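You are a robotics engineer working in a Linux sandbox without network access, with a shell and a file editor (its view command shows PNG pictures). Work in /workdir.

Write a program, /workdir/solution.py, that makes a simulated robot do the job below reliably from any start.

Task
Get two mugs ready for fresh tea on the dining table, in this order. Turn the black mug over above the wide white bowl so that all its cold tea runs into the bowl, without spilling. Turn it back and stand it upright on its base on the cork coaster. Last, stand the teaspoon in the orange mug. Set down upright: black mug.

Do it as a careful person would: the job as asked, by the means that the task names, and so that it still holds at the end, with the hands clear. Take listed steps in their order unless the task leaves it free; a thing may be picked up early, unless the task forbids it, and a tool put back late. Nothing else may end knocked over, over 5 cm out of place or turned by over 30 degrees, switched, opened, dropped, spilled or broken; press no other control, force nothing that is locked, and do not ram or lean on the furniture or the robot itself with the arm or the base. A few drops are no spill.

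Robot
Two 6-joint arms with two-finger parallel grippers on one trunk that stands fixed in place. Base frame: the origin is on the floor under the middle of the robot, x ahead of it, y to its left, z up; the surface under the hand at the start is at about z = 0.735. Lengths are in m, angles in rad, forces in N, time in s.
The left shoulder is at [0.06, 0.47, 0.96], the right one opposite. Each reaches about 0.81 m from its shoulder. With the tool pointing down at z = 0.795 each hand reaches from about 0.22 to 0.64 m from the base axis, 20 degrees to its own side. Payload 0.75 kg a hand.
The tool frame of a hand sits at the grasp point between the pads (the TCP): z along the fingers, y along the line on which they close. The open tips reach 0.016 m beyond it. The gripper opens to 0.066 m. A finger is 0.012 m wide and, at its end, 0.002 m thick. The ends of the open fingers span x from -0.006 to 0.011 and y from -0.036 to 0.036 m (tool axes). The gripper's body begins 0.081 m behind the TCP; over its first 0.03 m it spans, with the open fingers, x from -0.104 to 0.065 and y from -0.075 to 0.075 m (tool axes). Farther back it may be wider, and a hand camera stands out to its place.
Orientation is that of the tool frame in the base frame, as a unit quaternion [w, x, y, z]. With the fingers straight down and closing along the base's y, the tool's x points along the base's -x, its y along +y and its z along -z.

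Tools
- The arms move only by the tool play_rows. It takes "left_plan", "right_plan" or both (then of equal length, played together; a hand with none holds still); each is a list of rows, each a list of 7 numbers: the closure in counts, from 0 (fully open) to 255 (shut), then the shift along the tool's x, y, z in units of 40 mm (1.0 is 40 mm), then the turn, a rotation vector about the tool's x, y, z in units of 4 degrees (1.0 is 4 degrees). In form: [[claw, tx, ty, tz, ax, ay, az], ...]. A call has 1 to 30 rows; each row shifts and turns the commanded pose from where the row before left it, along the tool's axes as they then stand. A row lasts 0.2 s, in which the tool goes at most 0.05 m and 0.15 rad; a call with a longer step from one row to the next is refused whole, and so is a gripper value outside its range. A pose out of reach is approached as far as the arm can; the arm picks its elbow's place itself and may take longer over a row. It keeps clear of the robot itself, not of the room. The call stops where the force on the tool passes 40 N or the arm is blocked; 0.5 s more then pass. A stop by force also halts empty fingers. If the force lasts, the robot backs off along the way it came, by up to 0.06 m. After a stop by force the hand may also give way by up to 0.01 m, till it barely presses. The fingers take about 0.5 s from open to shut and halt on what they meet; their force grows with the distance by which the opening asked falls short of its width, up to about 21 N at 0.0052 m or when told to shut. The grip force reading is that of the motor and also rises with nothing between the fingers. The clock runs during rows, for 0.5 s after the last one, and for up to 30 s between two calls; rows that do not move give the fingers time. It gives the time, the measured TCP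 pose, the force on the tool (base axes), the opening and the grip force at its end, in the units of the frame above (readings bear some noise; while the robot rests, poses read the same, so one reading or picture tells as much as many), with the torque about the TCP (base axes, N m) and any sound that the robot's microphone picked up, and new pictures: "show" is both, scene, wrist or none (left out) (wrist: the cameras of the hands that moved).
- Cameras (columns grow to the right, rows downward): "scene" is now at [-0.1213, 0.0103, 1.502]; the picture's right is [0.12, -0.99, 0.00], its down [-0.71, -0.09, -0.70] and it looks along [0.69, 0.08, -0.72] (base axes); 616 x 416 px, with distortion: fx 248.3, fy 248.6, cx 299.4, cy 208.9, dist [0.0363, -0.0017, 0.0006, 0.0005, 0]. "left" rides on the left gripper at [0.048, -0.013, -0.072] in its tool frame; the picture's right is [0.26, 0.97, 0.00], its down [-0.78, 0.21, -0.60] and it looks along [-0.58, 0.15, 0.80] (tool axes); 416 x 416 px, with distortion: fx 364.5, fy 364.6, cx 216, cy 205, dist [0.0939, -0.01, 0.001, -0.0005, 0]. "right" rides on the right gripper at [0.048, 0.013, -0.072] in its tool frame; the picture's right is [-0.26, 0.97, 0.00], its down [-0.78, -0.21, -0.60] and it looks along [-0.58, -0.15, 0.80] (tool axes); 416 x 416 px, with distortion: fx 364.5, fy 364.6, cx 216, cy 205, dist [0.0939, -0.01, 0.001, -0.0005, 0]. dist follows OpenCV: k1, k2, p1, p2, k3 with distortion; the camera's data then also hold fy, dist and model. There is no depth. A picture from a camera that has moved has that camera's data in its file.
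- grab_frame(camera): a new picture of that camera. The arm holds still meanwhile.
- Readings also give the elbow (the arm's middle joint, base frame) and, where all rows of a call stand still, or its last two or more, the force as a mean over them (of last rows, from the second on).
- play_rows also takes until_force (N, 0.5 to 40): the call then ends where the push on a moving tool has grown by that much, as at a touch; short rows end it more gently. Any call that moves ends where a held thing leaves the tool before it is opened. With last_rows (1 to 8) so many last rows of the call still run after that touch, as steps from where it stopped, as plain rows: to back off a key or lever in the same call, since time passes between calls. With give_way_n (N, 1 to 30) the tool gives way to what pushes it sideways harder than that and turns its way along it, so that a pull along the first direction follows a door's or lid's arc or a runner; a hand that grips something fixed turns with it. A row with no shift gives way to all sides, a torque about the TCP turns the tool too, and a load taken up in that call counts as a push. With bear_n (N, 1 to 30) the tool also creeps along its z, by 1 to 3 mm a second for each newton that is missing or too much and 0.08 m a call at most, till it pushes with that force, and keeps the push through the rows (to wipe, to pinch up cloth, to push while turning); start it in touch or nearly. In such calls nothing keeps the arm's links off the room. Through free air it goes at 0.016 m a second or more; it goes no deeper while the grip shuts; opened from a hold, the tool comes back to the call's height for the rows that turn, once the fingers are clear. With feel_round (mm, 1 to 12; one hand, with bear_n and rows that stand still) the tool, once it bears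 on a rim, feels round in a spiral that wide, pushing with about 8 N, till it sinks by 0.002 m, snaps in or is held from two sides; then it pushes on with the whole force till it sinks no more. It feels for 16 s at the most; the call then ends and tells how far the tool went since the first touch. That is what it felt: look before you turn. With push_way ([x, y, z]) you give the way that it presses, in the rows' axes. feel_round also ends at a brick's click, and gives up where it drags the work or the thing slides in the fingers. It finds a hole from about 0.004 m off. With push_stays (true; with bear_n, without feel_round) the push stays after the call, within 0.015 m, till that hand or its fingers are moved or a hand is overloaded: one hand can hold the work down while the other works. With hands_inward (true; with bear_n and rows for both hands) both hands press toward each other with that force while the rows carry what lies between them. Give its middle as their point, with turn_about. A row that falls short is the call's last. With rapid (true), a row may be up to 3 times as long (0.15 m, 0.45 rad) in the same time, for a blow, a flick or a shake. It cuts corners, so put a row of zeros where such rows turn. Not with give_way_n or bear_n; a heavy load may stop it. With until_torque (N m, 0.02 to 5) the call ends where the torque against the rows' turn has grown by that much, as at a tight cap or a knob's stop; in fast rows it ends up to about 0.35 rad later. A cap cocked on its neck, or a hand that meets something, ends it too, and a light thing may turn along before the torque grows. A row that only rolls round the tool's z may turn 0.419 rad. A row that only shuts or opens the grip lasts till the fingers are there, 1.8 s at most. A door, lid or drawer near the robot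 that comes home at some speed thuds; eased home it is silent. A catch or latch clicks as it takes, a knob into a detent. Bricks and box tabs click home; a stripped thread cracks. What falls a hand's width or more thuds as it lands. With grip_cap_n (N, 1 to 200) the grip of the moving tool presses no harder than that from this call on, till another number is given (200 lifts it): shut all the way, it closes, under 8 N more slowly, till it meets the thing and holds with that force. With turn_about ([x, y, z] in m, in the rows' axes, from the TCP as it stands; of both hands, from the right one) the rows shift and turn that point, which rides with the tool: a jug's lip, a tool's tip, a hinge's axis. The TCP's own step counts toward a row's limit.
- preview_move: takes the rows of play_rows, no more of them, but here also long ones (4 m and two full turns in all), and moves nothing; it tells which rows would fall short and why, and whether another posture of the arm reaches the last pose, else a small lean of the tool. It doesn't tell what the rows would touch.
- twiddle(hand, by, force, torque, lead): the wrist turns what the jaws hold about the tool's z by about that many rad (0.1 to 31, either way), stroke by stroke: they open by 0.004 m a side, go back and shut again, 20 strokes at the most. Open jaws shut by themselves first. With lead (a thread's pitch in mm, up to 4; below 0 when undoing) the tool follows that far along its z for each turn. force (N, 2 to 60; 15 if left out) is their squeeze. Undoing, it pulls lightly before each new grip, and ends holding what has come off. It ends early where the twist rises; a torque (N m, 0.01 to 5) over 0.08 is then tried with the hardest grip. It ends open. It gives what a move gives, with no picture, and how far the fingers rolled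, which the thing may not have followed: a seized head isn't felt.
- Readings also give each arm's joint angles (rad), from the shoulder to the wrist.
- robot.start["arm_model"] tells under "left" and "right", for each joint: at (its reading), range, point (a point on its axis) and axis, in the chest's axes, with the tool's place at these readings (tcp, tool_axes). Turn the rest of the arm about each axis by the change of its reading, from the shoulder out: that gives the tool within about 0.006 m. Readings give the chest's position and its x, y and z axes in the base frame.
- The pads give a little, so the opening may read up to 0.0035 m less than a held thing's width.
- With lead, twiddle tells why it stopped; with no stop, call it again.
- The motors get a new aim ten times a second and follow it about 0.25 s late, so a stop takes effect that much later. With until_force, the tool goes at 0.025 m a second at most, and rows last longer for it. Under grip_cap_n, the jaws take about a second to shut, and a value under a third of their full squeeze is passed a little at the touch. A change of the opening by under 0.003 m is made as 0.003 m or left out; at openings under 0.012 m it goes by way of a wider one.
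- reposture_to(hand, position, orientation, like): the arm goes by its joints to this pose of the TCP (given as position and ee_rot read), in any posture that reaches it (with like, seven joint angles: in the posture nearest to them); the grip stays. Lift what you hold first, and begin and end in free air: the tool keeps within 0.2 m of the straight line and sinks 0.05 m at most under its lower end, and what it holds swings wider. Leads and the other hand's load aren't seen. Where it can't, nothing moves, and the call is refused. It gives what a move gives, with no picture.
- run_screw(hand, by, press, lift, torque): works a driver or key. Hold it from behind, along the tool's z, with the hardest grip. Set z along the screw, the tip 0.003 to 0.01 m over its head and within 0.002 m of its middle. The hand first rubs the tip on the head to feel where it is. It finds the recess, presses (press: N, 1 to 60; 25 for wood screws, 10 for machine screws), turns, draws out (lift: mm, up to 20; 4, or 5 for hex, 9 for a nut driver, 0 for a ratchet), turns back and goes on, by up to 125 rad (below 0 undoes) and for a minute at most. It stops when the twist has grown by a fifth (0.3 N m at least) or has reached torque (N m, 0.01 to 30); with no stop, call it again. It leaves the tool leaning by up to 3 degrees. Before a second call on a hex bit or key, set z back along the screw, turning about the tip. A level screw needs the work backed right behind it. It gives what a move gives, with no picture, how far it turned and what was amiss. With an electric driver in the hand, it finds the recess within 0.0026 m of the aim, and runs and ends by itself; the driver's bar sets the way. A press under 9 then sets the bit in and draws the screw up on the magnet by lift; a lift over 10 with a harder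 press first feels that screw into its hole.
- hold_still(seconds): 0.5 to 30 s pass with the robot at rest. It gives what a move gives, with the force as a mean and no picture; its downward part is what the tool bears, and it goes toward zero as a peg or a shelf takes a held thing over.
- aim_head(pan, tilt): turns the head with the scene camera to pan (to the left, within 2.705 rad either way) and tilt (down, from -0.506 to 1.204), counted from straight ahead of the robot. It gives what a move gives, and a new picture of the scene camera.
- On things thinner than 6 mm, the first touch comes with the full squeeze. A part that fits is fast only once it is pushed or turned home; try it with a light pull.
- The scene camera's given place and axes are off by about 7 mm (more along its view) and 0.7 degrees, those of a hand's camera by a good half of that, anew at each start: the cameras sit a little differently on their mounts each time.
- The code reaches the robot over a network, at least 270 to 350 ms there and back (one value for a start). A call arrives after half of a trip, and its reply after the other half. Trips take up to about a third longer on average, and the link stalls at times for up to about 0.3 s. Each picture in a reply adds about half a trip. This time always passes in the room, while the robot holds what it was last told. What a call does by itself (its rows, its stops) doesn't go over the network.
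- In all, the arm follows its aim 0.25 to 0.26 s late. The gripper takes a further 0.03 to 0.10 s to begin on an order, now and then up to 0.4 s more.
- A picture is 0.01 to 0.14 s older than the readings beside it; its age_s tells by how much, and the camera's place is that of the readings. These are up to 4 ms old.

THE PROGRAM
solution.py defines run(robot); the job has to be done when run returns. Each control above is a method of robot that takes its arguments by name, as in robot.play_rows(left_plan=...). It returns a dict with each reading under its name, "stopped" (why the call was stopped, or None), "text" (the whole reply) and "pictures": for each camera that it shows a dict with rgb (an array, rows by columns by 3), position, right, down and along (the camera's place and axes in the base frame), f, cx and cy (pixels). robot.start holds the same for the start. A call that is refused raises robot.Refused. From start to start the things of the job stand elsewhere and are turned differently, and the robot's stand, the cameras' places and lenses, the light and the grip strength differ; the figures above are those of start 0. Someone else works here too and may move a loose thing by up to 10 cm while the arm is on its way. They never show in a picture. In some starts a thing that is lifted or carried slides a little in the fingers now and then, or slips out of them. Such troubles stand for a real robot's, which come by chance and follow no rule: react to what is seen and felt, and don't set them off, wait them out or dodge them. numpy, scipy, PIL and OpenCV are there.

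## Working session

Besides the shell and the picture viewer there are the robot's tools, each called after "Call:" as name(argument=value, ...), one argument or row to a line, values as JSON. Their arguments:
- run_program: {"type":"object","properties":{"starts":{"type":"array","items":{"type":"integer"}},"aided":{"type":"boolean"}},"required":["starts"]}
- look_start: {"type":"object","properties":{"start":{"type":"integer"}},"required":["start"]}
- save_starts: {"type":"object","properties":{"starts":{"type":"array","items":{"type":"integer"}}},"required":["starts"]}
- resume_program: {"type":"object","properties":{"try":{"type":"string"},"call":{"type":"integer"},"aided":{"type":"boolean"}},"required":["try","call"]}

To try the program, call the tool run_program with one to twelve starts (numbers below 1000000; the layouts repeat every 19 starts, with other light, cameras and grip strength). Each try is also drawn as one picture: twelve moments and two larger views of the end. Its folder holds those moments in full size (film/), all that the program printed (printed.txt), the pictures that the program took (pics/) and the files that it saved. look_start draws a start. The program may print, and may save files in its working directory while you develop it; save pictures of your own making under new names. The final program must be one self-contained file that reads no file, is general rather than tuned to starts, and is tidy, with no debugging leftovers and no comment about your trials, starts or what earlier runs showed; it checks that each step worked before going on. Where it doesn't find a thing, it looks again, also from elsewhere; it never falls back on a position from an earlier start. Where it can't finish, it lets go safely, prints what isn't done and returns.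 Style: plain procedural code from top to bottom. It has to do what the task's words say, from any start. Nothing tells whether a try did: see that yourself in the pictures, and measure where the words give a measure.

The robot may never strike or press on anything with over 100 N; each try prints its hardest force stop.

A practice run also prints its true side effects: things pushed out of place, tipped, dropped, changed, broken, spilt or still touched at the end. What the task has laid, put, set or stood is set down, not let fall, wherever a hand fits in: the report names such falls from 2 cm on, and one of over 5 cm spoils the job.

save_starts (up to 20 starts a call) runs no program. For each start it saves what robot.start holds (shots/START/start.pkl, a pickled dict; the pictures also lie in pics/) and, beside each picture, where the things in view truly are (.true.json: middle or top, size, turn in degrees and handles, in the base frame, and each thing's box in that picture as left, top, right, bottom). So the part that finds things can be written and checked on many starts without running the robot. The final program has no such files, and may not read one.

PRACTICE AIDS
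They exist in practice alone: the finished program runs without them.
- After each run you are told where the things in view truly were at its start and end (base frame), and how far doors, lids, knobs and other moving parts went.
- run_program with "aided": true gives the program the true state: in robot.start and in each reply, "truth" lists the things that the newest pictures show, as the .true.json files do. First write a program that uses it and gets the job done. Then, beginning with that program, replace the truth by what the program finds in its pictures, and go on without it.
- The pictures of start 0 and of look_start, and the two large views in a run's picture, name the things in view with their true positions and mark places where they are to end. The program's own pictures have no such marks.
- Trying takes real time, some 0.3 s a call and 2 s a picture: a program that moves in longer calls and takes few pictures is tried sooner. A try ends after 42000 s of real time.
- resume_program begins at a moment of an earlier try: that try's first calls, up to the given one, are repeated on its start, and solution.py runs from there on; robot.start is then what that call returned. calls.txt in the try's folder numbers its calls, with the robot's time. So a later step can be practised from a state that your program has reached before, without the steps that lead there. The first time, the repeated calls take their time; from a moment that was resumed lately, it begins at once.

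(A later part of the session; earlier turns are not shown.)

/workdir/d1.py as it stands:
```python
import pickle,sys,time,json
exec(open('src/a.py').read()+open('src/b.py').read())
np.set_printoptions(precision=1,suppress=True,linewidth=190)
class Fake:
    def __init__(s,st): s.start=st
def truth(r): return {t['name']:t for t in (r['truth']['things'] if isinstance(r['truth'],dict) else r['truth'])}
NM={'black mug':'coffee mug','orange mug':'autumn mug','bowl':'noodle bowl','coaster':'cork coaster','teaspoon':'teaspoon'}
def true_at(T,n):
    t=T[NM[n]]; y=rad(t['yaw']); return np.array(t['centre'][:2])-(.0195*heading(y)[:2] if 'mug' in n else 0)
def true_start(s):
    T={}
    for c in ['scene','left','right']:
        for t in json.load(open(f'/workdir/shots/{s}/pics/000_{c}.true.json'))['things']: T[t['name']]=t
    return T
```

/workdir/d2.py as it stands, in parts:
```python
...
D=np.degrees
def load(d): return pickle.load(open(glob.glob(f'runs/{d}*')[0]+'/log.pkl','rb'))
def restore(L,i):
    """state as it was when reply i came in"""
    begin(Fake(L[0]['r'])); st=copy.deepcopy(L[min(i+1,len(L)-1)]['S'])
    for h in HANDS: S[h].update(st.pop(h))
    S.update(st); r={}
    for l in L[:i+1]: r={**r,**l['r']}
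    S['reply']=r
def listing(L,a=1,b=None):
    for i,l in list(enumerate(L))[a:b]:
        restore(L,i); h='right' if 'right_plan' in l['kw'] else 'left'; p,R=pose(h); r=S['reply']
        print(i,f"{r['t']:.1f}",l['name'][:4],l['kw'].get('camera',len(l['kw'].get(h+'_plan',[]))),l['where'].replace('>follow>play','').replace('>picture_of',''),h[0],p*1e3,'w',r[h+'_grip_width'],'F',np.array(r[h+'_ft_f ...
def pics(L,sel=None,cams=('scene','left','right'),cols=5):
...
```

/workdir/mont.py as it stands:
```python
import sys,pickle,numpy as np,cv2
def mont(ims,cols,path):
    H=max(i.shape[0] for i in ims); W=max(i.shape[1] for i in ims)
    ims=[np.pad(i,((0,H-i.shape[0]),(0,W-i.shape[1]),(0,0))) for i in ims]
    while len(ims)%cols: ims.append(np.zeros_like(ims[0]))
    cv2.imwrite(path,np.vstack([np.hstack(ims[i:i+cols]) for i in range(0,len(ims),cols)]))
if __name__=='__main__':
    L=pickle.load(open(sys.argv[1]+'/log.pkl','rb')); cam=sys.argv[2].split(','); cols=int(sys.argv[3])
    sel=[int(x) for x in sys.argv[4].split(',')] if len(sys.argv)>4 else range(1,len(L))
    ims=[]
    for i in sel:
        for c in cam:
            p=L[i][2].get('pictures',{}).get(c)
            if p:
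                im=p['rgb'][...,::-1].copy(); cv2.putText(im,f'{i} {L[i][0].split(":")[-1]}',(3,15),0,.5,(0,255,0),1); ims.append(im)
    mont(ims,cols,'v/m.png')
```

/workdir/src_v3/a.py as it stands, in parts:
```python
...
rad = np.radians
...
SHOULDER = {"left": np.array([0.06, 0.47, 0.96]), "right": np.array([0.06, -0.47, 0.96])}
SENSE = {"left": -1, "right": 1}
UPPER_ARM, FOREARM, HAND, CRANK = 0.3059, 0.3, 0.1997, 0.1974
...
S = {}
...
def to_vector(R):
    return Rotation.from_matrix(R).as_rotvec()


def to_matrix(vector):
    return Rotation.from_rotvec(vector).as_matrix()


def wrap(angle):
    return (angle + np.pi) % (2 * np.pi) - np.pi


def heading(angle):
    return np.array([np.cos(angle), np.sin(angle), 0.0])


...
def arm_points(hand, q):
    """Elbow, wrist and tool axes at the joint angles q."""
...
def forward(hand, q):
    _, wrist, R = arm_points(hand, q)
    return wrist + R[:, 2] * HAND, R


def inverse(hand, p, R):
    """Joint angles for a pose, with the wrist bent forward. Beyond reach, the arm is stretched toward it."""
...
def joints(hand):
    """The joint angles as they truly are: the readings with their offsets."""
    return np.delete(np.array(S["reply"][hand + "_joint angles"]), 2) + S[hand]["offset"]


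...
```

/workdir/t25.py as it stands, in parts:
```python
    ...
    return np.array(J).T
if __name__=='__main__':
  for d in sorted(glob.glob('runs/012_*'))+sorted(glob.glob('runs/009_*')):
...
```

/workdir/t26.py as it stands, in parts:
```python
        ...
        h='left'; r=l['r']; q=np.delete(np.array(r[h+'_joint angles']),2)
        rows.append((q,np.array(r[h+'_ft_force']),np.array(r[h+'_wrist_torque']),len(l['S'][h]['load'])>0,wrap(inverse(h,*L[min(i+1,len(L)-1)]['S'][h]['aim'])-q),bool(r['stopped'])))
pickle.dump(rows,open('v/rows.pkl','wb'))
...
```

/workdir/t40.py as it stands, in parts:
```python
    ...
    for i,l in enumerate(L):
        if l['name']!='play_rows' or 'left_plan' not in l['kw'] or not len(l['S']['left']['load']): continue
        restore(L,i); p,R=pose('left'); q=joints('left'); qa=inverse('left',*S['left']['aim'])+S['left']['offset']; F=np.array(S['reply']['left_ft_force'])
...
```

```bash
cd /workdir; cat > t49.py <<'E'
exec(open('d2.py').read())
np.set_printoptions(precision=2,suppress=True,linewidth=220)
def jac(h,q):
    p,R=forward(h,q); J=np.zeros((6,6))
    for k in range(6):
        d=np.zeros(6); d[k]=1e-5; p2,R2=forward(h,q+d); J[:3,k]=(p2-p)/1e-5; J[3:,k]=to_vector(R2@R.T)/1e-5
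    return J
if __name__=='__main__' and len(sys.argv)>3:
  L=load(sys.argv[1]); a,b=int(sys.argv[2]),int(sys.argv[3]); h='left'; qp=None
  for i,l in list(enumerate(L))[a:b]:
    if 'left_plan' not in l['kw']: continue
    restore(L,i); r=S['reply']; q=joints(h)-S[h]['offset']; W=np.r_[r[h+'_ft_force'],r[h+'_wrist_torque']]; tau=jac(h,q).T@W
    qa=inverse(h,*S[h]['aim'])
    print(i,l['where'].replace('>follow>play','')[-18:].ljust(18),len(l['kw']['left_plan']),'q',D(q).round(0),'dq',D(q-qp).round(0) if qp is not None else '','tau',tau,'c-q',D(wrap(qa-q)).round(1),'F %.0f'%np.linalg.norm(W[:3]),(r['stopped'] or '')[8:18]); qp=q
E
python t49.py 016_start12 12 60; python t49.py 016_start16 12 50
```

```text
12 up_mug>go_straight 6 q [ 32.  25. 110.  41.  35.  94.] dq  tau [ 0.06 -3.1  -2.84  0.47 -0.26 -0.06] c-q [ 0.1  0.6  0.4 -1.  -0.6  1.2] F 7 
13 _mug>set_claw>play 3 q [ 31.  25. 110.  41.  34.  94.] dq [-0.  0.  0.  0. -0.  0.] tau [-0.74 -3.74 -2.68  0.2  -0.14 -0.01] c-q [ 0.2  0.5  0.4 -1.  -0.3  1.2] F 9 
14 up_mug>go_straight 5 q [ 31.  20. 108.  34.  40. 102.] dq [ 0. -5. -2. -7.  6.  8.] tau [-0.24  6.29  3.85 -0.83 -0.2  -0.  ] c-q [ 0.1 -2.3 -0.2 -0.1 -0.1  0.5] F 15 
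16 y>rise>go_straight 4 q [ 31.  12. 103.  29.  52. 110.] dq [ 0. -8. -6. -6. 11.  8.] tau [-0.23  4.86  2.82 -0.73 -0.43  0.01] c-q [ 0.1 -2.3 -0.8 -0.5  0.4  0.9] F 12 
17 pt>empty_mug>carry 6 q [ 36.  35.  65.  19.  59. 138.] dq [  5.  22. -37.  -9.   8.  29.] tau [ 1.19  3.77  7.27 -0.59  4.33 -0.03] c-q [ 0.2  0.3 -0.8 -0.4  0.1  0.8] F 24 
18 >carry>go_straight 1 q [ 36.  35.  65.  19.  59. 139.] dq [ 0.  1. -1. -0. -0.  0.] tau [ 2.    3.13  6.77 -0.35  4.67 -0.06] c-q [-0.1 -0.  -0.2  0.2 -0.8  0.4] F 22 
21 attempt>empty_mug  7 q [34. 39. 65. 39. 43. 97.] dq [ -2.   4.   0.  20. -17. -41.] tau [ 3.07  1.4   5.46 -0.62  4.14 -0.13] c-q [-0.1 -0.3 -0.4  0.3 -0.8  0.1] F 22 
24 attempt>empty_mug  6 q [34. 46. 60. 64. 34. 54.] dq [ -1.   7.  -5.  25.  -9. -43.] tau [ 3.25  0.95  4.69 -0.9   3.55 -0.14] c-q [-0.1 -0.1 -0.6  0.7 -0.6 -0.3] F 24 
27 attempt>empty_mug  19 q [ 34.  51.  67. 116.  36. -40.] dq [  0.   5.   7.  52.   2. -94.] tau [-1.54  6.68  2.86 -0.38 -2.11  0.09] c-q [ 0.2 -2.6  0.1  1.   0.4 -0.9] F 13 
28 attempt>empty_mug  15 q [ 34.  51.  74. 129.  43. -67.] dq [  0.  -0.   6.  13.   6. -27.] tau [ 1.69  0.17  2.85 -0.88  1.38  0.1 ] c-q [ 0.  -0.1  0.2  0.3 -0.1 -0.1] F 18 in row 6 (
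30 empt>recover>relax 1 q [ 34.  51.  73. 128.  42. -67.] dq [ 0.  0. -1. -1. -0.  1.] tau [ 2.38 -0.36  2.78 -0.93  1.59  0.09] c-q [ 0.  -0.1  0.4  0.4  0.1 -0.3] F 19 
33 >recover>turn_back 18 q [ 34.  50.  64.  97.  33. -10.] dq [ -1.  -0.  -9. -31. -10.  57.] tau [-0.73 -0.8  -0.41 -0.05  0.02 -0.11] c-q [ 0.  -0.1  0.2  0.1  0.  -0.1] F 2 in row 10 
35 empt>recover>relax 1 q [ 34.  50.  64.  97.  33. -10.] dq [ 0.  0.  0.  0.  0. -0.] tau [ 0.23  0.2   0.12 -0.07  0.06 -0.01] c-q [ 0.  0. -0. -0.  0.  0.] F 0 
38 >recover>turn_back 18 q [34. 50. 66. 96. 33. -7.] dq [ 0.  0.  1. -1.  0.  3.] tau [ 1.33  0.54  2.36 -0.58  1.39  0.01] c-q [ 0.  -0.2  0.2  0.  -0.1  0.1] F 12 in row 3 (
40 empt>recover>relax 1 q [34. 50. 66. 96. 33. -7.] dq [ 0.  0. -0.  0.  0.  0.] tau [ 0.67  0.1   1.56 -0.42  1.03 -0.02] c-q [ 0.  0. -0.  0.  0.  0.] F 9 
43 >recover>turn_back 18 q [34. 50. 66. 94. 33. -3.] dq [ 0.  0.  0. -2. -0.  4.] tau [-0.18  0.58 -0.33 -0.05 -0.39 -0.1 ] c-q [ 0.  -0.1  0.1 -0.  -0.1  0.1] F 4 in row 3 (
45 empt>recover>relax 1 q [34. 50. 66. 95. 33. -3.] dq [ 0.  0.  0.  0.  0. -0.] tau [-0.18  0.22 -0.05 -0.13 -0.17 -0.09] c-q [ 0.   0.  -0.1  0.   0.   0. ] F 1 
48 >recover>turn_back 19 q [34. 50. 65. 89. 32.  8.] dq [ 0. -0. -1. -6. -0. 11.] tau [-1.    0.04 -1.56  0.21 -0.7  -0.11] c-q [-0.  -0.1  0.1 -0.   0.  -0.1] F 10 in row 5 (
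50 empt>recover>relax 1 q [34. 50. 65. 89. 32.  8.] dq [ 0.  0.  0.  0.  0. -0.] tau [-1.21  0.36 -0.6   0.   -0.47 -0.1 ] c-q [ 0.  0. -0.  0.  0.  0.] F 5 
53 >recover>turn_back 19 q [34. 50. 66. 88. 32. 10.] dq [ 0. -0.  0. -1.  0.  3.] tau [-0.45 -0.16  0.14 -0.17  0.05 -0.1 ] c-q [ 0.  -0.1  0.1  0.  -0.   0.1] F 2 in row 4 (
55 empt>recover>relax 1 q [34. 50. 66. 88. 32. 10.] dq [-0.  0.  0.  0.  0. -0.] tau [ 0.62 -0.77 -0.07 -0.1   0.48 -0.09] c-q [ 0.1 -0.   0.  -0.1  0.   0.1] F 3 
58 >recover>turn_back 19 q [34. 50. 66. 85. 32. 16.] dq [ 0. -0.  0. -3. -0.  6.] tau [-0.41  0.38 -0.55 -0.04 -0.21 -0.12] c-q [ 0.1 -0.2  0.2  0.1 -0.2 -0.1] F 5 in row 4 (
12 up_mug>go_straight 5 q [ 40.  28. 103.  37.  45.  78.] dq  tau [ 0.04 -3.16 -2.76  0.55 -0.18 -0.06] c-q [ 0.1  0.6  0.8  0.1 -0.5 -0.1] F 8 
13 _mug>set_claw>play 3 q [ 40.  28. 104.  38.  45.  78.] dq [ 0.  0.  0.  0. -0. -0.] tau [-0.42 -4.23 -3.47  0.48 -0.22 -0.03] c-q [ 0.1  0.5  0.7 -0.3 -0.3  0.3] F 10 
14 up_mug>go_straight 5 q [ 40.  23. 102.  34.  50.  83.] dq [ 0. -5. -1. -4.  5.  5.] tau [-0.07  5.48  3.24 -0.78 -0.51  0.01] c-q [-0.1 -2.1 -0.4  0.2  0.5 -0.1] F 13 
16 y>rise>go_straight 4 q [40. 16. 96. 30. 61. 89.] dq [-0. -7. -6. -3. 12.  7.] tau [-0.71  5.21  3.1  -1.14 -0.7  -0.07] c-q [-0.  -2.  -0.5  0.1  0.4  0.2] F 13 
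17 pt>empty_mug>carry 9 q [ 39.  34.  65.  19.  56. 142.] dq [ -1.  19. -31. -12.  -5.  53.] tau [ 1.08  3.86  7.48 -0.57  4.36 -0.04] c-q [ 0.1  0.2 -0.6 -0.2  0.2  0.4] F 25 
18 >carry>go_straight 1 q [ 39.  35.  65.  18.  57. 142.] dq [ 0.  0. -1. -0.  0.  0.] tau [ 0.26  4.49  6.83 -0.65  3.98  0.01] c-q [ 0.1 -0.6 -0.2  0.  -0.7  0.3] F 19 
21 attempt>empty_mug  7 q [ 37.  38.  64.  37.  40. 102.] dq [ -2.   3.  -1.  19. -17. -40.] tau [ 2.34  1.97  5.75 -0.62  4.03 -0.09] c-q [-0.  -0.1  0.1  1.1 -1.1 -0.9] F 22 
24 attempt>empty_mug  6 q [37. 46. 60. 62. 31. 58.] dq [ -1.   8.  -4.  25.  -9. -44.] tau [ 2.77 -0.53  3.47 -0.6   3.13 -0.15] c-q [-0.1 -0.2 -0.2  1.3 -0.6 -1.1] F 22 
27 attempt>empty_mug  20 q [ 37.  51.  67. 116.  33. -38.] dq [  0.   5.   7.  54.   2. -96.] tau [ 0.21 -1.17  0.8  -0.13  0.4   0.09] c-q [ 0.2 -0.3  0.3  0.6  0.5 -0.9] F 10 
28 attempt>empty_mug  15 q [  38.   52.   79.  144.   55. -100.] dq [  1.   1.  12.  28.  22. -62.] tau [-0.43 -1.76 -1.45  0.34 -0.27  0.02] c-q [ 0.1 -0.2  0.7  0.4  0.8 -0.8] F 5 
29 attempt>empty_mug  8 q [  40.   58.   79.  157.   79. -137.] dq [  2.   6.  -0.  12.  24. -37.] tau [ 1.3  -3.91 -0.03 -0.67  2.44  0.11] c-q [ 0.1 -0.3  0.2  0.5  1.2 -1. ] F 18 
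30 attempt>empty_mug  6 q [  43.   62.   69.  165.   89. -160.] dq [  3.   4. -10.   8.  10. -23.] tau [ 0.27 -2.15 -0.38 -0.2   1.11  0.07] c-q [ 0.1 -0.1  0.1  0.3  1.1 -0.5] F 9 
32 mpty_mug>turn_back 17 q [ 38.  50.  78. 137.  47. -85.] dq [ -5. -12.   8. -28. -42.  75.] tau [ 0.58  8.6   5.24 -1.02 -1.75  0.12] c-q [-0.2 -3.3 -0.1 -0.   0.  -0.1] F 13 
33 mpty_mug>turn_back 17 q [37. 47. 65. 97. 30. -6.] dq [ -1.  -2. -12. -40. -17.  80.] tau [ 0.64 -0.19  1.4  -0.45  0.36 -0.09] c-q [ 0.  -0.1  0.2  0.2 -0.1 -0.2] F 9 in row 12 
35 empt>recover>relax 1 q [37. 48. 65. 97. 30. -6.] dq [ 0.  0.  0.  0.  0. -0.] tau [ 0.38 -0.13  0.84 -0.31  0.27 -0.08] c-q [ 0.   0.  -0.  -0.1  0.   0. ] F 5 
38 >recover>turn_back 18 q [36. 47. 65. 78. 29. 32.] dq [ -0.  -0.  -0. -20.  -1.  38.] tau [ 1.28  1.26  2.37 -0.51  1.19 -0.06] c-q [ 0.1 -0.1  0.  -0.2 -0.1  0.4] F 9 in row 9 (
40 empt>recover>relax 1 q [36. 47. 65. 78. 29. 32.] dq [ 0.  0. -0.  0.  0.  0.] tau [ 1.74  0.35  2.37 -0.48  1.52 -0.04] c-q [0. 0. 0. 0. 0. 0.] F 12 
43 >recover>turn_back 17 q [36. 47. 66. 76. 29. 35.] dq [ 0.  0.  1. -1.  0.  4.] tau [-0.    0.7   0.02 -0.16  0.   -0.11] c-q [ 0.  -0.1  0.1 -0.  -0.1  0.1] F 3 in row 3 (
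45 empt>recover>relax 1 q [36. 47. 66. 77. 29. 35.] dq [ 0.  0.  0.  0.  0. -0.] tau [-1.18 -0.16 -1.28  0.05 -0.62 -0.12] c-q [ 0.   0.   0.  -0.2  0.   0.3] F 7 
48 >recover>turn_back 16 q [37. 47. 66. 67. 30. 50.] dq [ 0. -0. -0. -9.  1. 15.] tau [-0.95  0.5  -1.18 -0.03 -0.69 -0.16] c-q [ 0.  -0.1  0.1  0.1 -0.1 -0.1] F 9 in row 4 (
```

```bash
cd /workdir; cat > t50.py <<'E'
exec(open('d2.py').read())
np.set_printoptions(precision=2,suppress=True,linewidth=220)
rows=[]
for d in sorted(glob.glob('runs/01[2-9]*')):
    L=pickle.load(open(d+'/log.pkl','rb')); r={}; r.update(L[0]['r'])
    for i,l in enumerate(L[:-1]):
        prev=dict(r); r={**r,**l['r']}
        if l['name']!='play_rows': continue
        h='left' if 'left_plan' in l['kw'] else 'right'; st=L[i+1]['S'][h]
        q=np.delete(np.array(r[h+'_joint angles']),2); q0=np.delete(np.array(prev[h+'_joint angles']),2)
        p,R=l['S'][h]['aim']; C=[inverse(h,p,R)]
        for row in l['kw'][h+'_plan']:
            p=p+R@np.array(row[1:4])*.04; R=R@to_matrix(np.array(row[4:])*rad(4)); C.append(C[-1]+wrap(inverse(h,p,R)-C[-1]))
        rows.append(dict(run=d[5:],i=i,h=h,q=q,q0=q0,C=np.array(C),F=np.array(r[h+'_ft_force']),T=np.array(r[h+'_wrist_torque']),loaded=len(l['S'][h]['load'])>0,stop=r['stopped'],where=l['where'],dt=r['t']-prev['t']))
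pickle.dump(rows,open('calls.pkl','wb')); print(len(rows))
E
python t50.py; cat > t51.py <<'E'
exec(open('d2.py').read())
np.set_printoptions(precision=2,suppress=True,linewidth=220)
rows=pickle.load(open('calls.pkl','rb'))
def jac(h,q):
    p,R=forward(h,q); J=np.zeros((6,6)); W=np.zeros((3,6)); w=arm_points(h,q)[1]
    for k in range(6):
        d=np.zeros(6); d[k]=1e-5; p2,R2=forward(h,q+d); J[:3,k]=(p2-p)/1e-5; J[3:,k]=to_vector(R2@R.T)/1e-5; W[:,k]=(arm_points(h,q+d)[1]-w)/1e-5
    return J,W
R_=[r for r in rows if not r['stop'] and r['run'].startswith('016')]
E=np.array([wrap(r['C'][-1]-r['q']) for r in R_]); F=np.array([r['F'] for r in R_]); T=np.array([r['T'] for r in R_]); JJ=[jac(r['h'],r['q']) for r in R_]
def fit(name,A,y):
    A=np.concatenate(A); y=y.ravel(); K=least_squares(lambda k:A@k-y,np.ones(A.shape[1]),loss='soft_l1').x; print(name,K,'rms',np.std(A@K-y),np.median(abs(A@K-y)),np.std(y))
fit('full',[-np.linalg.inv(J).T[:3]*e for (J,W),e in zip(JJ,E)],F)
fit('wrist',[-np.linalg.inv(W[:,:3]).T*e[:3] for (J,W),e in zip(JJ,E)],F)
fit('tcp3',[-np.linalg.inv(J[:3,:3]).T*e[:3] for (J,W),e in zip(JJ,E)],F)
fit('pinv',[-np.linalg.pinv(J[:3]).T*e for (J,W),e in zip(JJ,E)],F)
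for lam in (.01,.02,.03,.05,.1): fit(f'damp{lam}',[-(np.linalg.inv(J@J.T+lam**2*np.eye(6))@J)[:3]*e for (J,W),e in zip(JJ,E)],F)
E
python t51.py
```

```text
2090
full [ -6.6   90.64 138.41 -13.33 -55.63   2.5 ] rms 5.053522946978764 2.7465530716065576 6.789744878673407
wrist [ -4.84  90.98 125.5 ] rms 5.218226509813298 2.6268200443797416 6.789744878673407
tcp3 [ -4.25  89.29 124.6 ] rms 5.437687844196142 2.8644162066710877 6.789744878673407
pinv [ 41.4  100.78 286.93  75.08 191.41   1.  ] rms 5.25433662267204 2.438569735406355 6.789744878673407
damp0.01 [ -6.67  91.19 138.96 -13.35 -55.24   2.54] rms 5.053990216705158 2.74371897977076 6.789744878673407
damp0.02 [ -6.87  92.8  140.61 -13.41 -54.1    2.67] rms 5.055449603135762 2.7408378748521742 6.789744878673407
damp0.03 [ -7.18  95.36 143.35 -13.49 -52.29   2.87] rms 5.058016336958273 2.734914876014944 6.789744878673407
damp0.05 [ -8.08 102.38 152.01 -13.41 -47.44   3.41] rms 5.066325210008632 2.654121584237664 6.789744878673407
damp0.1 [-11.54 124.13 187.39 -13.59 -32.39   5.28] rms 5.104420551284931 2.6177386997152228 6.789744878673407
```

```bash
cd /workdir; cat > t52.py <<'E'
exec(open('t51.py').read().split('R_=[')[0])
def lever(h,q):
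    e,w,R=arm_points(h,q); p=w+R[:,2]*HAND; u=heading(SENSE[h]*q[0]); return [(x-SHOULDER[h])@u for x in (e,w,p)]
out=[]
for r in rows:
    if r['stop'] or len(r['C'])<4: continue
    J,W=jac(r['h'],r['q']); tau=W[:,:3].T@r['F']; tf=J.T@np.r_[r['F'],r['T']]; d=r['C'][-1]-r['C'][-2]; d2=r['C'][-2]-r['C'][-3]; e,w,p=lever(r['h'],r['q'])
    out.append((r,tau,tf,np.where((abs(d)>.004)&(abs(d2)>.004)&(d*d2>0),np.sign(d),0),e,w,p,D(wrap(r['C'][-1]-r['q']))))
for j in (0,1,2):
  for ld in (0,1):
    for sg in (-1,1):
        A=np.array([[o[1][j],o[2][j],o[5] if j<2 else o[5]-o[4],o[6] if j<2 else o[6]-o[4],o[7][j]] for o in out if o[3][j]==sg and (o[0]['loaded'] and o[0]['h']=='left')==ld])
        b=np.digitize(A[:,2],[.2,.3,.4,.48] if j<2 else [.1,.2,.26])
        print('j',j+1,'loaded',ld,'dir',sg,' | '.join('n%d w%.2f tau %.1f±%.1f full %.1f±%.1f e %.1f'%((b==k).sum(),A[b==k,2].mean(),A[b==k,0].mean(),A[b==k,0].std(),A[b==k,1].mean(),A[b==k,1].std(),A[b==k,4].mean()) for k in range(5) if (b==k).sum()>2))
E
python t52.py
```

```text
j 1 loaded 0 dir -1 n73 w0.20 tau 0.2±0.1 full 0.2±0.1 e 2.2 | n110 w0.21 tau 0.2±0.1 full 0.1±0.2 e 1.0 | n16 w0.37 tau 0.2±0.2 full 0.3±0.3 e -0.1 | n24 w0.44 tau 0.4±0.3 full -0.6±1.3 e -2.9 | n25 w0.51 tau 0.4±0.3 full -0.9±1.6 e -0.1
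j 1 loaded 0 dir 1 n13 w0.15 tau -0.2±0.1 full -0.2±0.2 e 0.6 | n18 w0.26 tau -0.1±0.1 full -0.2±0.1 e 0.5 | n78 w0.36 tau -0.2±0.2 full -0.2±0.5 e 0.2 | n47 w0.45 tau -0.2±0.3 full 0.2±1.7 e 0.2 | n25 w0.50 tau -0.4±0.3 full 0.0±2.5 e 0.2
j 1 loaded 1 dir -1 n4 w0.39 tau 0.2±0.2 full -0.5±0.2 e -0.1 | n9 w0.46 tau 0.2±0.2 full -0.2±0.7 e 0.0 | n26 w0.53 tau 0.0±0.3 full 0.4±1.2 e -0.0
j 1 loaded 1 dir 1 n24 w0.44 tau -0.3±0.2 full 0.8±0.6 e 0.1 | n58 w0.52 tau -0.2±0.3 full 0.4±1.0 e 0.2
j 2 loaded 0 dir -1 n84 w0.19 tau 2.1±0.4 full 0.4±0.8 e -0.5 | n119 w0.22 tau 2.4±0.4 full 0.7±1.0 e -0.8 | n39 w0.36 tau 3.5±0.3 full 3.1±0.6 e -1.3 | n44 w0.45 tau 3.9±0.3 full 3.8±0.8 e -1.7 | n67 w0.51 tau 4.2±0.5 full 3.9±1.0 e -2.0
j 2 loaded 0 dir 1 n32 w0.28 tau -1.7±0.3 full -1.7±0.7 e 0.8 | n159 w0.36 tau -2.0±0.7 full -1.4±1.6 e 0.6 | n117 w0.45 tau -2.2±0.3 full -1.1±1.8 e 0.2 | n101 w0.51 tau -2.6±1.1 full -1.3±2.1 e 0.6
j 2 loaded 1 dir -1 n30 w0.38 tau 5.2±0.4 full 5.0±1.4 e -2.0 | n43 w0.44 tau 5.8±0.4 full 6.6±1.3 e -2.3 | n53 w0.51 tau 6.5±0.8 full 6.3±2.1 e -2.8
j 2 loaded 1 dir 1 n3 w0.38 tau -1.4±0.3 full -2.2±0.8 e 0.4 | n36 w0.45 tau -1.4±0.4 full -2.2±2.4 e 0.2 | n120 w0.53 tau -1.1±0.6 full 1.5±3.0 e -0.0
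j 3 loaded 0 dir -1 n10 w0.18 tau 1.9±0.6 full 3.0±1.3 e -0.2 | n22 w0.24 tau 2.0±0.5 full 2.7±1.1 e -0.4 | n265 w0.29 tau 2.1±0.7 full 3.3±1.6 e -0.5
j 3 loaded 0 dir 1 n18 w0.18 tau -1.9±0.3 full -2.1±0.5 e 0.6 | n79 w0.24 tau -1.9±0.3 full -2.4±0.5 e 0.6 | n208 w0.28 tau -1.6±0.5 full -3.1±0.9 e 0.4
j 3 loaded 1 dir -1 n33 w0.18 tau 2.3±0.4 full 0.7±1.6 e -0.4 | n62 w0.23 tau 3.1±0.5 full 3.2±2.3 e -0.4 | n111 w0.29 tau 3.0±0.6 full 5.8±2.1 e -0.5
j 3 loaded 1 dir 1 n5 w0.23 tau -1.3±0.2 full -0.9±1.0 e 0.3 | n29 w0.28 tau -1.0±0.5 full -2.0±1.9 e 0.5
```

```bash
cd /workdir; cat > t53.py <<'E'
exec(open('t51.py').read().split('R_=[')[0])
np.set_printoptions(precision=1,linewidth=250)
n=0
for r in rows:
    if r['stop'] and 'force' in r['stop'] and r['h']=='left' and not (r['run'][:3]=='016' and r['i']>44):
        k=int(r['stop'].split('row ')[1].split()[0]); print(r['run'],r['i'],r['where'][-40:],'row',k,'q0',D(r['q0'][1:3]),'q',D(r['q'][1:3]))
        print('    c2',D(r['C'][:k+2,1])); print('    c3',D(r['C'][:k+2,2]))
E
python t53.py
```

```text
016_start12 28 attempt>empty_mug>follow>play row 6 q0 [50.8 67.2] q [50.6 73.7]
    c2 [48.2 46.7 46.3 46.  45.8 45.7 45.7 46.4]
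    c3 [67.3 68.9 70.8 72.5 74.1 75.6 77.  77.9]
016_start12 33 attempt>recover>turn_back>follow>play row 10 q0 [50.7 73. ] q [50.3 64.3]
    c2 [50.6 48.1 45.8 47.4 48.8 49.3 49.4 45.6 44.  43.1 42.8 42.6]
    c3 [73.5 72.9 71.9 70.1 68.1 66.1 64.8 64.8 64.8 64.8 64.8 64.8]
016_start12 38 attempt>recover>turn_back>follow>play row 3 q0 [50.4 64.4] q [50.3 65.8]
    c2 [50.3 46.5 43.1 42.8 42.6]
    c3 [64.4 65.5 65.8 65.8 65.8]
016_start12 43 attempt>recover>turn_back>follow>play row 3 q0 [50.4 65.7] q [50.3 65.8]
    c2 [50.3 46.3 42.8 42.6 42.3]
    c3 [65.7 65.8 64.8 64.8 64.8]
016_start16 33 attempt>empty_mug>turn_back>follow>play row 12 q0 [49.7 77.6] q [47.5 65.4]
    c2 [46.4 45.1 45.  45.  45.  45.2 45.9 47.  44.5 43.  41.4 40.9 40.6 40.3]
    c3 [77.5 76.4 75.  73.5 71.9 70.1 68.1 66.1 65.2 65.2 65.2 65.2 65.2 65.2]
016_start16 38 attempt>recover>turn_back>follow>play row 9 q0 [47.6 65.4] q [47.4 65.3]
    c2 [47.6 45.2 43.  42.8 42.5 42.3 42.  41.6 41.  40.2 39.2]
    c3 [65.4 65.4 65.  65.  65.  65.  65.  65.  65.  65.  65. ]
016_start16 43 attempt>recover>turn_back>follow>play row 3 q0 [47.5 65.1] q [47.5 66. ]
    c2 [47.5 44.1 41.  40.2 39.2]
    c3 [65.2 65.7 65.5 65.5 65.5]
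```

```bash
cd /workdir; cat > t54.py <<'E'
exec(open('t52.py').read().split('out=[]')[0])
def g2(h,q,loaded):
    e,w,p=lever(h,q); return 9.81*(.79*.72*e+.32*(e+.33*(w-e))+.41*(e+.82*(w-e))+.115*(w+.2*(p-w))+.8*(w+.45*(p-w))+(.3*(w+1.15*(p-w)) if loaded else 0))
out=[]
for r in rows:
    ld=r['loaded'] and r['h']=='left'; c=r['C'][-1]
    if r['stop']:
        if 'force' not in r['stop'] or r['h']=='right': continue
        c=r['C'][int(r['stop'].split('row ')[1].split()[0])-1]
    err=D(c[1]-r['q'][1]); J,W=jac(r['h'],r['q']); tau=W[:,:3].T@r['F']
    if err<-1.5 and g2(r['h'],r['q'],ld)>10.6: out.append((g2(r['h'],r['q'],ld),r['run'],r['i'],r['h'][0],ld,err,tau[1],tau[2],D(r['q'][1]-r['q0'][1]),D(r['q'][1:3]),lever(r['h'],r['q'])[1:],'STOP' if r['stop'] else '',r['where'].replace('>follow>play','')[-22:]))
for o in sorted(out,key=lambda o:o[0]):
    if not (o[1][:3]=='016' and o[2]>44 and o[-2]): print('%.1f %s %d %s %d err %.1f tau %.1f %.1f dq %.1f'%o[:9],o[9].round(),np.round(o[10],2),*o[11:])
E
python t54.py
```

```text
10.6 012_start2 23 l 1 err -2.6 tau 6.0 3.6 dq -5.1 [33. 70.] [0.51 0.59]  carry>rise>go_straight
10.6 016_start12 98 l 1 err -2.1 tau 6.4 3.5 dq -13.5 [34. 66.] [0.51 0.58]  empt>recover>turn_back
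10.6 014_start2 34 l 1 err -2.5 tau 6.1 1.6 dq -8.5 [33. 66.] [0.51 0.59]  pt>empty_mug>turn_back
10.7 016_start16 88 l 1 err -2.0 tau 6.4 3.5 dq -7.8 [33. 65.] [0.51 0.59]  empt>recover>turn_back
10.7 016_start14 38 l 1 err -2.7 tau 6.4 3.3 dq -3.8 [38. 76.] [0.51 0.58]  ick_up_mug>go_straight
10.7 014_start2 14 l 1 err -2.4 tau 6.2 3.5 dq -4.1 [38. 77.] [0.5  0.59]  ick_up_mug>go_straight
10.7 012_start2 21 l 1 err -2.5 tau 5.9 2.9 dq -0.8 [38. 77.] [0.5  0.59]  ick_up_mug>go_straight
10.8 016_start14 56 l 1 err -2.7 tau 6.3 3.1 dq -19.1 [41. 91.] [0.47 0.63]  pt>empty_mug>turn_back
10.8 016_start15 55 l 1 err -3.0 tau 6.3 3.0 dq -18.0 [41. 91.] [0.46 0.63]  pt>empty_mug>turn_back
10.8 015_start0 14 l 1 err -2.9 tau 6.5 3.2 dq -3.4 [43. 67.] [0.53 0.54]  ick_up_mug>go_straight
10.8 016_start18 18 l 1 err -1.6 tau 3.9 1.3 dq 0.1 [35. 65.] [0.52 0.59]  _mug>carry>go_straight
10.8 012_start2 20 l 1 err -2.5 tau 6.4 3.7 dq -2.9 [39. 77.] [0.5  0.59]  ick_up_mug>go_straight
10.8 015_start8 18 l 1 err -2.7 tau 5.4 -0.6 dq -0.6 [35. 65.] [0.52 0.59]  _mug>carry>go_straight
10.8 014_start7 18 l 1 err -3.1 tau 6.2 -0.5 dq 0.1 [35. 65.] [0.52 0.59]  _mug>carry>go_straight
10.8 015_start1 27 l 1 err -2.1 tau 4.1 -0.9 dq 0.0 [37. 86.] [0.48 0.63]  attempt>empty_mug
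10.8 016_start17 36 l 1 err -2.3 tau 7.1 1.6 dq -6.5 [34. 65.] [0.51 0.6 ]  pt>empty_mug>turn_back
10.8 016_start13 32 l 1 err -2.7 tau 6.5 3.5 dq -15.7 [44. 91.] [0.46 0.63]  pt>empty_mug>turn_back
10.8 016_start15 41 l 1 err -2.4 tau 3.3 -0.7 dq 0.1 [35. 65.] [0.52 0.6 ]  _mug>carry>go_straight
10.8 016_start10 18 l 1 err -2.2 tau 4.0 -0.6 dq 0.3 [36. 65.] [0.52 0.59]  _mug>carry>go_straight
10.9 014_start7 27 l 1 err -1.6 tau 3.2 -0.7 dq -1.0 [39. 88.] [0.48 0.64]  attempt>empty_mug
10.9 015_start1 33 l 1 err -3.2 tau 6.3 0.3 dq -5.2 [34. 64.] [0.52 0.61]  pt>empty_mug>turn_back
10.9 012_start3 30 l 1 err -2.8 tau 6.2 3.5 dq -16.0 [46. 88.] [0.47 0.62]  pour
10.9 015_start3 32 l 1 err -2.6 tau 6.2 3.3 dq -18.6 [42. 89.] [0.47 0.64]  pt>empty_mug>turn_back
10.9 014_start11 34 l 1 err -3.0 tau 6.2 2.7 dq -2.1 [35. 65.] [0.52 0.61]  pt>empty_mug>turn_back
10.9 016_start14 57 l 1 err -2.8 tau 7.0 3.3 dq -6.7 [35. 65.] [0.52 0.61]  pt>empty_mug>turn_back
10.9 015_start9 27 l 1 err -1.8 tau 3.5 -1.1 dq 0.0 [40. 87.] [0.48 0.64]  attempt>empty_mug
10.9 014_start7 33 l 1 err -3.1 tau 6.4 3.0 dq -7.0 [34. 65.] [0.51 0.62]  pt>empty_mug>turn_back
10.9 016_start17 30 l 1 err -2.7 tau 6.1 -0.6 dq 0.8 [41. 81.] [0.5  0.61]  attempt>empty_mug
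11.0 015_start0 33 l 1 err -2.6 tau 6.8 2.1 dq -0.7 [34. 65.] [0.51 0.62]  pt>empty_mug>turn_back
11.0 015_start9 33 l 1 err -2.9 tau 7.1 2.4 dq -6.8 [35. 65.] [0.52 0.62]  pt>empty_mug>turn_back
11.0 016_start18 33 l 1 err -2.8 tau 5.8 3.7 dq -0.5 [35. 65.] [0.52 0.62]  pt>empty_mug>turn_back
11.0 016_start18 24 l 1 err -2.9 tau 5.9 -1.0 dq 0.0 [36. 74.] [0.51 0.63]  attempt>empty_mug
11.0 016_start13 33 l 1 err -2.8 tau 6.9 1.2 dq -9.0 [35. 65.] [0.52 0.62]  pt>empty_mug>turn_back
11.0 015_start3 33 l 1 err -2.9 tau 6.1 3.1 dq -7.3 [35. 65.] [0.52 0.62]  pt>empty_mug>turn_back
11.0 016_start15 56 l 1 err -3.2 tau 6.7 2.8 dq -6.3 [35. 65.] [0.52 0.63]  pt>empty_mug>turn_back
11.1 012_start9 25 l 1 err -2.5 tau 4.8 -0.6 dq -3.7 [42. 84.] [0.49 0.64]  pour
11.1 012_start8 33 l 1 err -2.5 tau 6.0 3.6 dq -16.8 [46. 88.] [0.47 0.65]  pour
11.2 012_start11 32 l 1 err -3.1 tau 6.2 3.4 dq 3.1 [40. 53.] [0.54 0.59]  pour
11.2 012_start11 18 l 1 err -1.5 tau 2.6 3.4 dq 0.2 [40. 55.] [0.54 0.6 ]  pour>carry>go_straight
11.2 012_start11 22 l 1 err -3.0 tau 6.9 -0.3 dq -0.9 [40. 75.] [0.51 0.64]  pour
11.2 016_start15 50 l 1 err -3.0 tau 6.6 -0.6 dq 0.8 [41. 82.] [0.49 0.66]  attempt>empty_mug
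11.3 015_start1 45 l 1 err -3.6 tau 6.7 2.7 dq -0.9 [44. 63.] [0.54 0.6 ]  on_coaster>go_straight
11.3 015_start8 32 l 1 err -2.8 tau 6.7 3.8 dq -14.7 [47. 84.] [0.49 0.66]  pt>empty_mug>turn_back
11.3 016_start13 27 l 1 err -2.7 tau 5.8 -1.0 dq 2.6 [43. 81.] [0.5  0.66]  attempt>empty_mug
11.3 016_start14 51 l 1 err -3.0 tau 6.1 -0.6 dq 2.2 [42. 79.] [0.5  0.66]  attempt>empty_mug
11.3 015_start1 44 l 1 err -3.8 tau 5.5 -0.8 dq 0.0 [45. 63.] [0.54 0.6 ]  on_coaster>go_straight
11.4 015_start6 32 l 1 err -2.9 tau 6.3 2.8 dq -14.9 [48. 82.] [0.49 0.66]  pt>empty_mug>turn_back
11.4 014_start11 43 l 1 err -2.8 tau 5.8 1.0 dq -3.0 [44. 49.] [0.55 0.6 ]  on_coaster>go_straight
11.5 015_start3 27 l 1 err -2.8 tau 6.8 -0.9 dq 2.4 [43. 78.] [0.51 0.67]  attempt>empty_mug
11.5 014_start5 77 l 1 err -2.7 tau 6.4 3.5 dq -14.2 [48. 83.] [0.49 0.67]  pt>empty_mug>turn_back
11.5 015_start5 34 l 1 err -2.9 tau 6.3 3.4 dq -14.0 [48. 82.] [0.49 0.67]  pt>empty_mug>turn_back
11.5 014_start11 44 l 1 err -3.1 tau 5.9 3.4 dq 0.2 [44. 47.] [0.55 0.61]  on_coaster>go_straight
11.6 015_start4 32 l 1 err -2.8 tau 6.6 3.1 dq -13.8 [48. 81.] [0.5  0.67]  pt>empty_mug>turn_back
11.6 012_start3 24 l 1 err -2.9 tau 7.1 -0.6 dq -5.8 [45. 75.] [0.51 0.66]  pour
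11.6 012_start9 33 l 1 err -3.1 tau 7.7 3.0 dq 2.3 [45. 44.] [0.56 0.62]  pour
11.6 014_start7 56 l 1 err -1.7 tau 2.2 1.0 dq -0.1 [49. 61.] [0.55 0.62]  n>lower_to_touch>relax
11.7 012_start3 32 l 1 err -3.1 tau 6.9 1.5 dq -2.6 [45. 43.] [0.56 0.62]  pour
11.7 016_start10 32 l 1 err -2.9 tau 6.7 3.4 dq -13.7 [48. 77.] [0.51 0.68]  pt>empty_mug>turn_back
11.7 012_start8 27 l 1 err -2.8 tau 7.1 -0.4 dq -7.3 [43. 74.] [0.51 0.69]  pour
11.7 016_start16 32 l 1 err -3.3 tau 6.6 3.2 dq -12.1 [50. 78.] [0.51 0.68]  pt>empty_mug>turn_back
11.7 012_start8 35 l 1 err -3.0 tau 6.5 2.4 dq -2.3 [45. 43.] [0.56 0.63]  pour
11.8 015_start6 33 l 1 err -3.2 tau 7.1 2.2 dq -4.9 [43. 65.] [0.53 0.68]  pt>empty_mug>turn_back
11.8 016_start10 33 l 1 err -3.2 tau 6.7 2.4 dq -5.7 [42. 65.] [0.53 0.68]  pt>empty_mug>turn_back
11.8 015_start8 33 l 1 err -3.0 tau 6.4 3.5 dq -4.4 [43. 65.] [0.53 0.68]  pt>empty_mug>turn_back
11.8 015_start8 27 l 1 err -3.0 tau 6.7 -0.7 dq 4.1 [47. 72.] [0.52 0.69]  attempt>empty_mug
11.8 014_start5 78 l 1 err -2.6 tau 6.5 3.6 dq -5.5 [42. 65.] [0.53 0.69]  pt>empty_mug>turn_back
11.9 012_start9 23 l 1 err -3.2 tau 6.7 0.0 dq -2.3 [46. 65.] [0.54 0.67]  pour
11.9 014_start2 33 l 1 err -2.8 tau 6.9 1.8 dq -12.9 [41. 65.] [0.53 0.7 ]  pt>empty_mug>turn_back
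11.9 015_start5 35 l 1 err -3.1 tau 7.0 1.7 dq -6.0 [42. 65.] [0.53 0.69]  pt>empty_mug>turn_back
11.9 015_start4 33 l 1 err -2.9 tau 7.2 0.6 dq -5.6 [43. 65.] [0.53 0.69]  pt>empty_mug>turn_back
11.9 016_start12 28 l 1 err -4.9 tau 0.2 2.9 dq -0.2 [51. 74.] [0.52 0.69] STOP attempt>empty_mug
12.0 014_start11 52 l 1 err -1.5 tau 1.6 -0.3 dq 0.0 [53. 50.] [0.57 0.62]  ug_down>lower_to_touch
12.0 014_start11 53 l 1 err -1.7 tau 1.5 0.6 dq 0.0 [53. 50.] [0.57 0.62]  ug_down>lower_to_touch
12.0 014_start11 57 l 1 err -1.7 tau 1.8 0.6 dq 0.0 [54. 50.] [0.57 0.62]  ug_down>lower_to_touch
12.0 014_start11 56 l 1 err -1.6 tau 1.7 -0.4 dq 0.0 [54. 50.] [0.57 0.62]  ug_down>lower_to_touch
12.0 015_start6 27 l 1 err -1.6 tau 3.4 -0.5 dq 4.1 [48. 69.] [0.53 0.69]  attempt>empty_mug
12.0 015_start5 29 l 1 err -2.8 tau 5.5 -1.0 dq 5.1 [48. 72.] [0.52 0.7 ]  attempt>empty_mug
12.0 016_start16 43 l 1 err -6.5 tau 0.6 -0.0 dq 0.0 [47. 66.] [0.54 0.69] STOP empt>recover>turn_back
12.0 016_start16 38 l 1 err -6.4 tau 0.2 1.3 dq -0.2 [47. 65.] [0.54 0.69] STOP empt>recover>turn_back
12.0 014_start5 72 l 1 err -1.9 tau 4.4 -0.7 dq 5.0 [48. 70.] [0.53 0.7 ]  attempt>empty_mug
12.1 015_start4 27 l 1 err -2.0 tau 4.0 -0.7 dq 5.7 [49. 70.] [0.53 0.7 ]  attempt>empty_mug
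12.1 016_start16 33 l 1 err -6.6 tau -0.7 0.8 dq -2.2 [47. 65.] [0.54 0.7 ] STOP pt>empty_mug>turn_back
12.1 016_start12 43 l 1 err -7.5 tau 0.7 -0.3 dq -0.1 [50. 66.] [0.54 0.69] STOP empt>recover>turn_back
12.1 016_start12 38 l 1 err -7.2 tau -0.2 1.6 dq -0.1 [50. 66.] [0.54 0.69] STOP empt>recover>turn_back
12.2 012_start2 37 l 1 err -3.0 tau 6.4 3.3 dq -6.3 [56. 71.] [0.52 0.7 ]  pour
12.2 016_start12 27 l 1 err -2.6 tau 5.2 1.3 dq 4.9 [51. 67.] [0.54 0.7 ]  attempt>empty_mug
12.2 016_start12 33 l 1 err -7.2 tau -0.7 -0.3 dq -0.4 [50. 64.] [0.54 0.7 ] STOP empt>recover>turn_back
12.3 014_start2 32 l 1 err -2.9 tau 6.4 3.4 dq -8.1 [54. 68.] [0.53 0.72]  pt>empty_mug>turn_back
12.3 012_start13 25 l 1 err -3.2 tau 7.5 0.1 dq 2.3 [51. 54.] [0.56 0.69]  pour
12.4 012_start3 22 l 1 err -3.2 tau 6.8 0.1 dq 1.4 [50. 52.] [0.56 0.7 ]  pour
12.5 012_start8 25 l 1 err -3.0 tau 6.2 -0.1 dq 2.8 [50. 51.] [0.56 0.72]  pour
12.8 012_start2 38 l 1 err -5.0 tau 11.6 4.5 dq -2.5 [53. 47.] [0.57 0.73]  pour
12.8 012_start2 31 l 1 err -2.7 tau 7.0 0.5 dq 3.4 [56. 55.] [0.56 0.74]  pour
```

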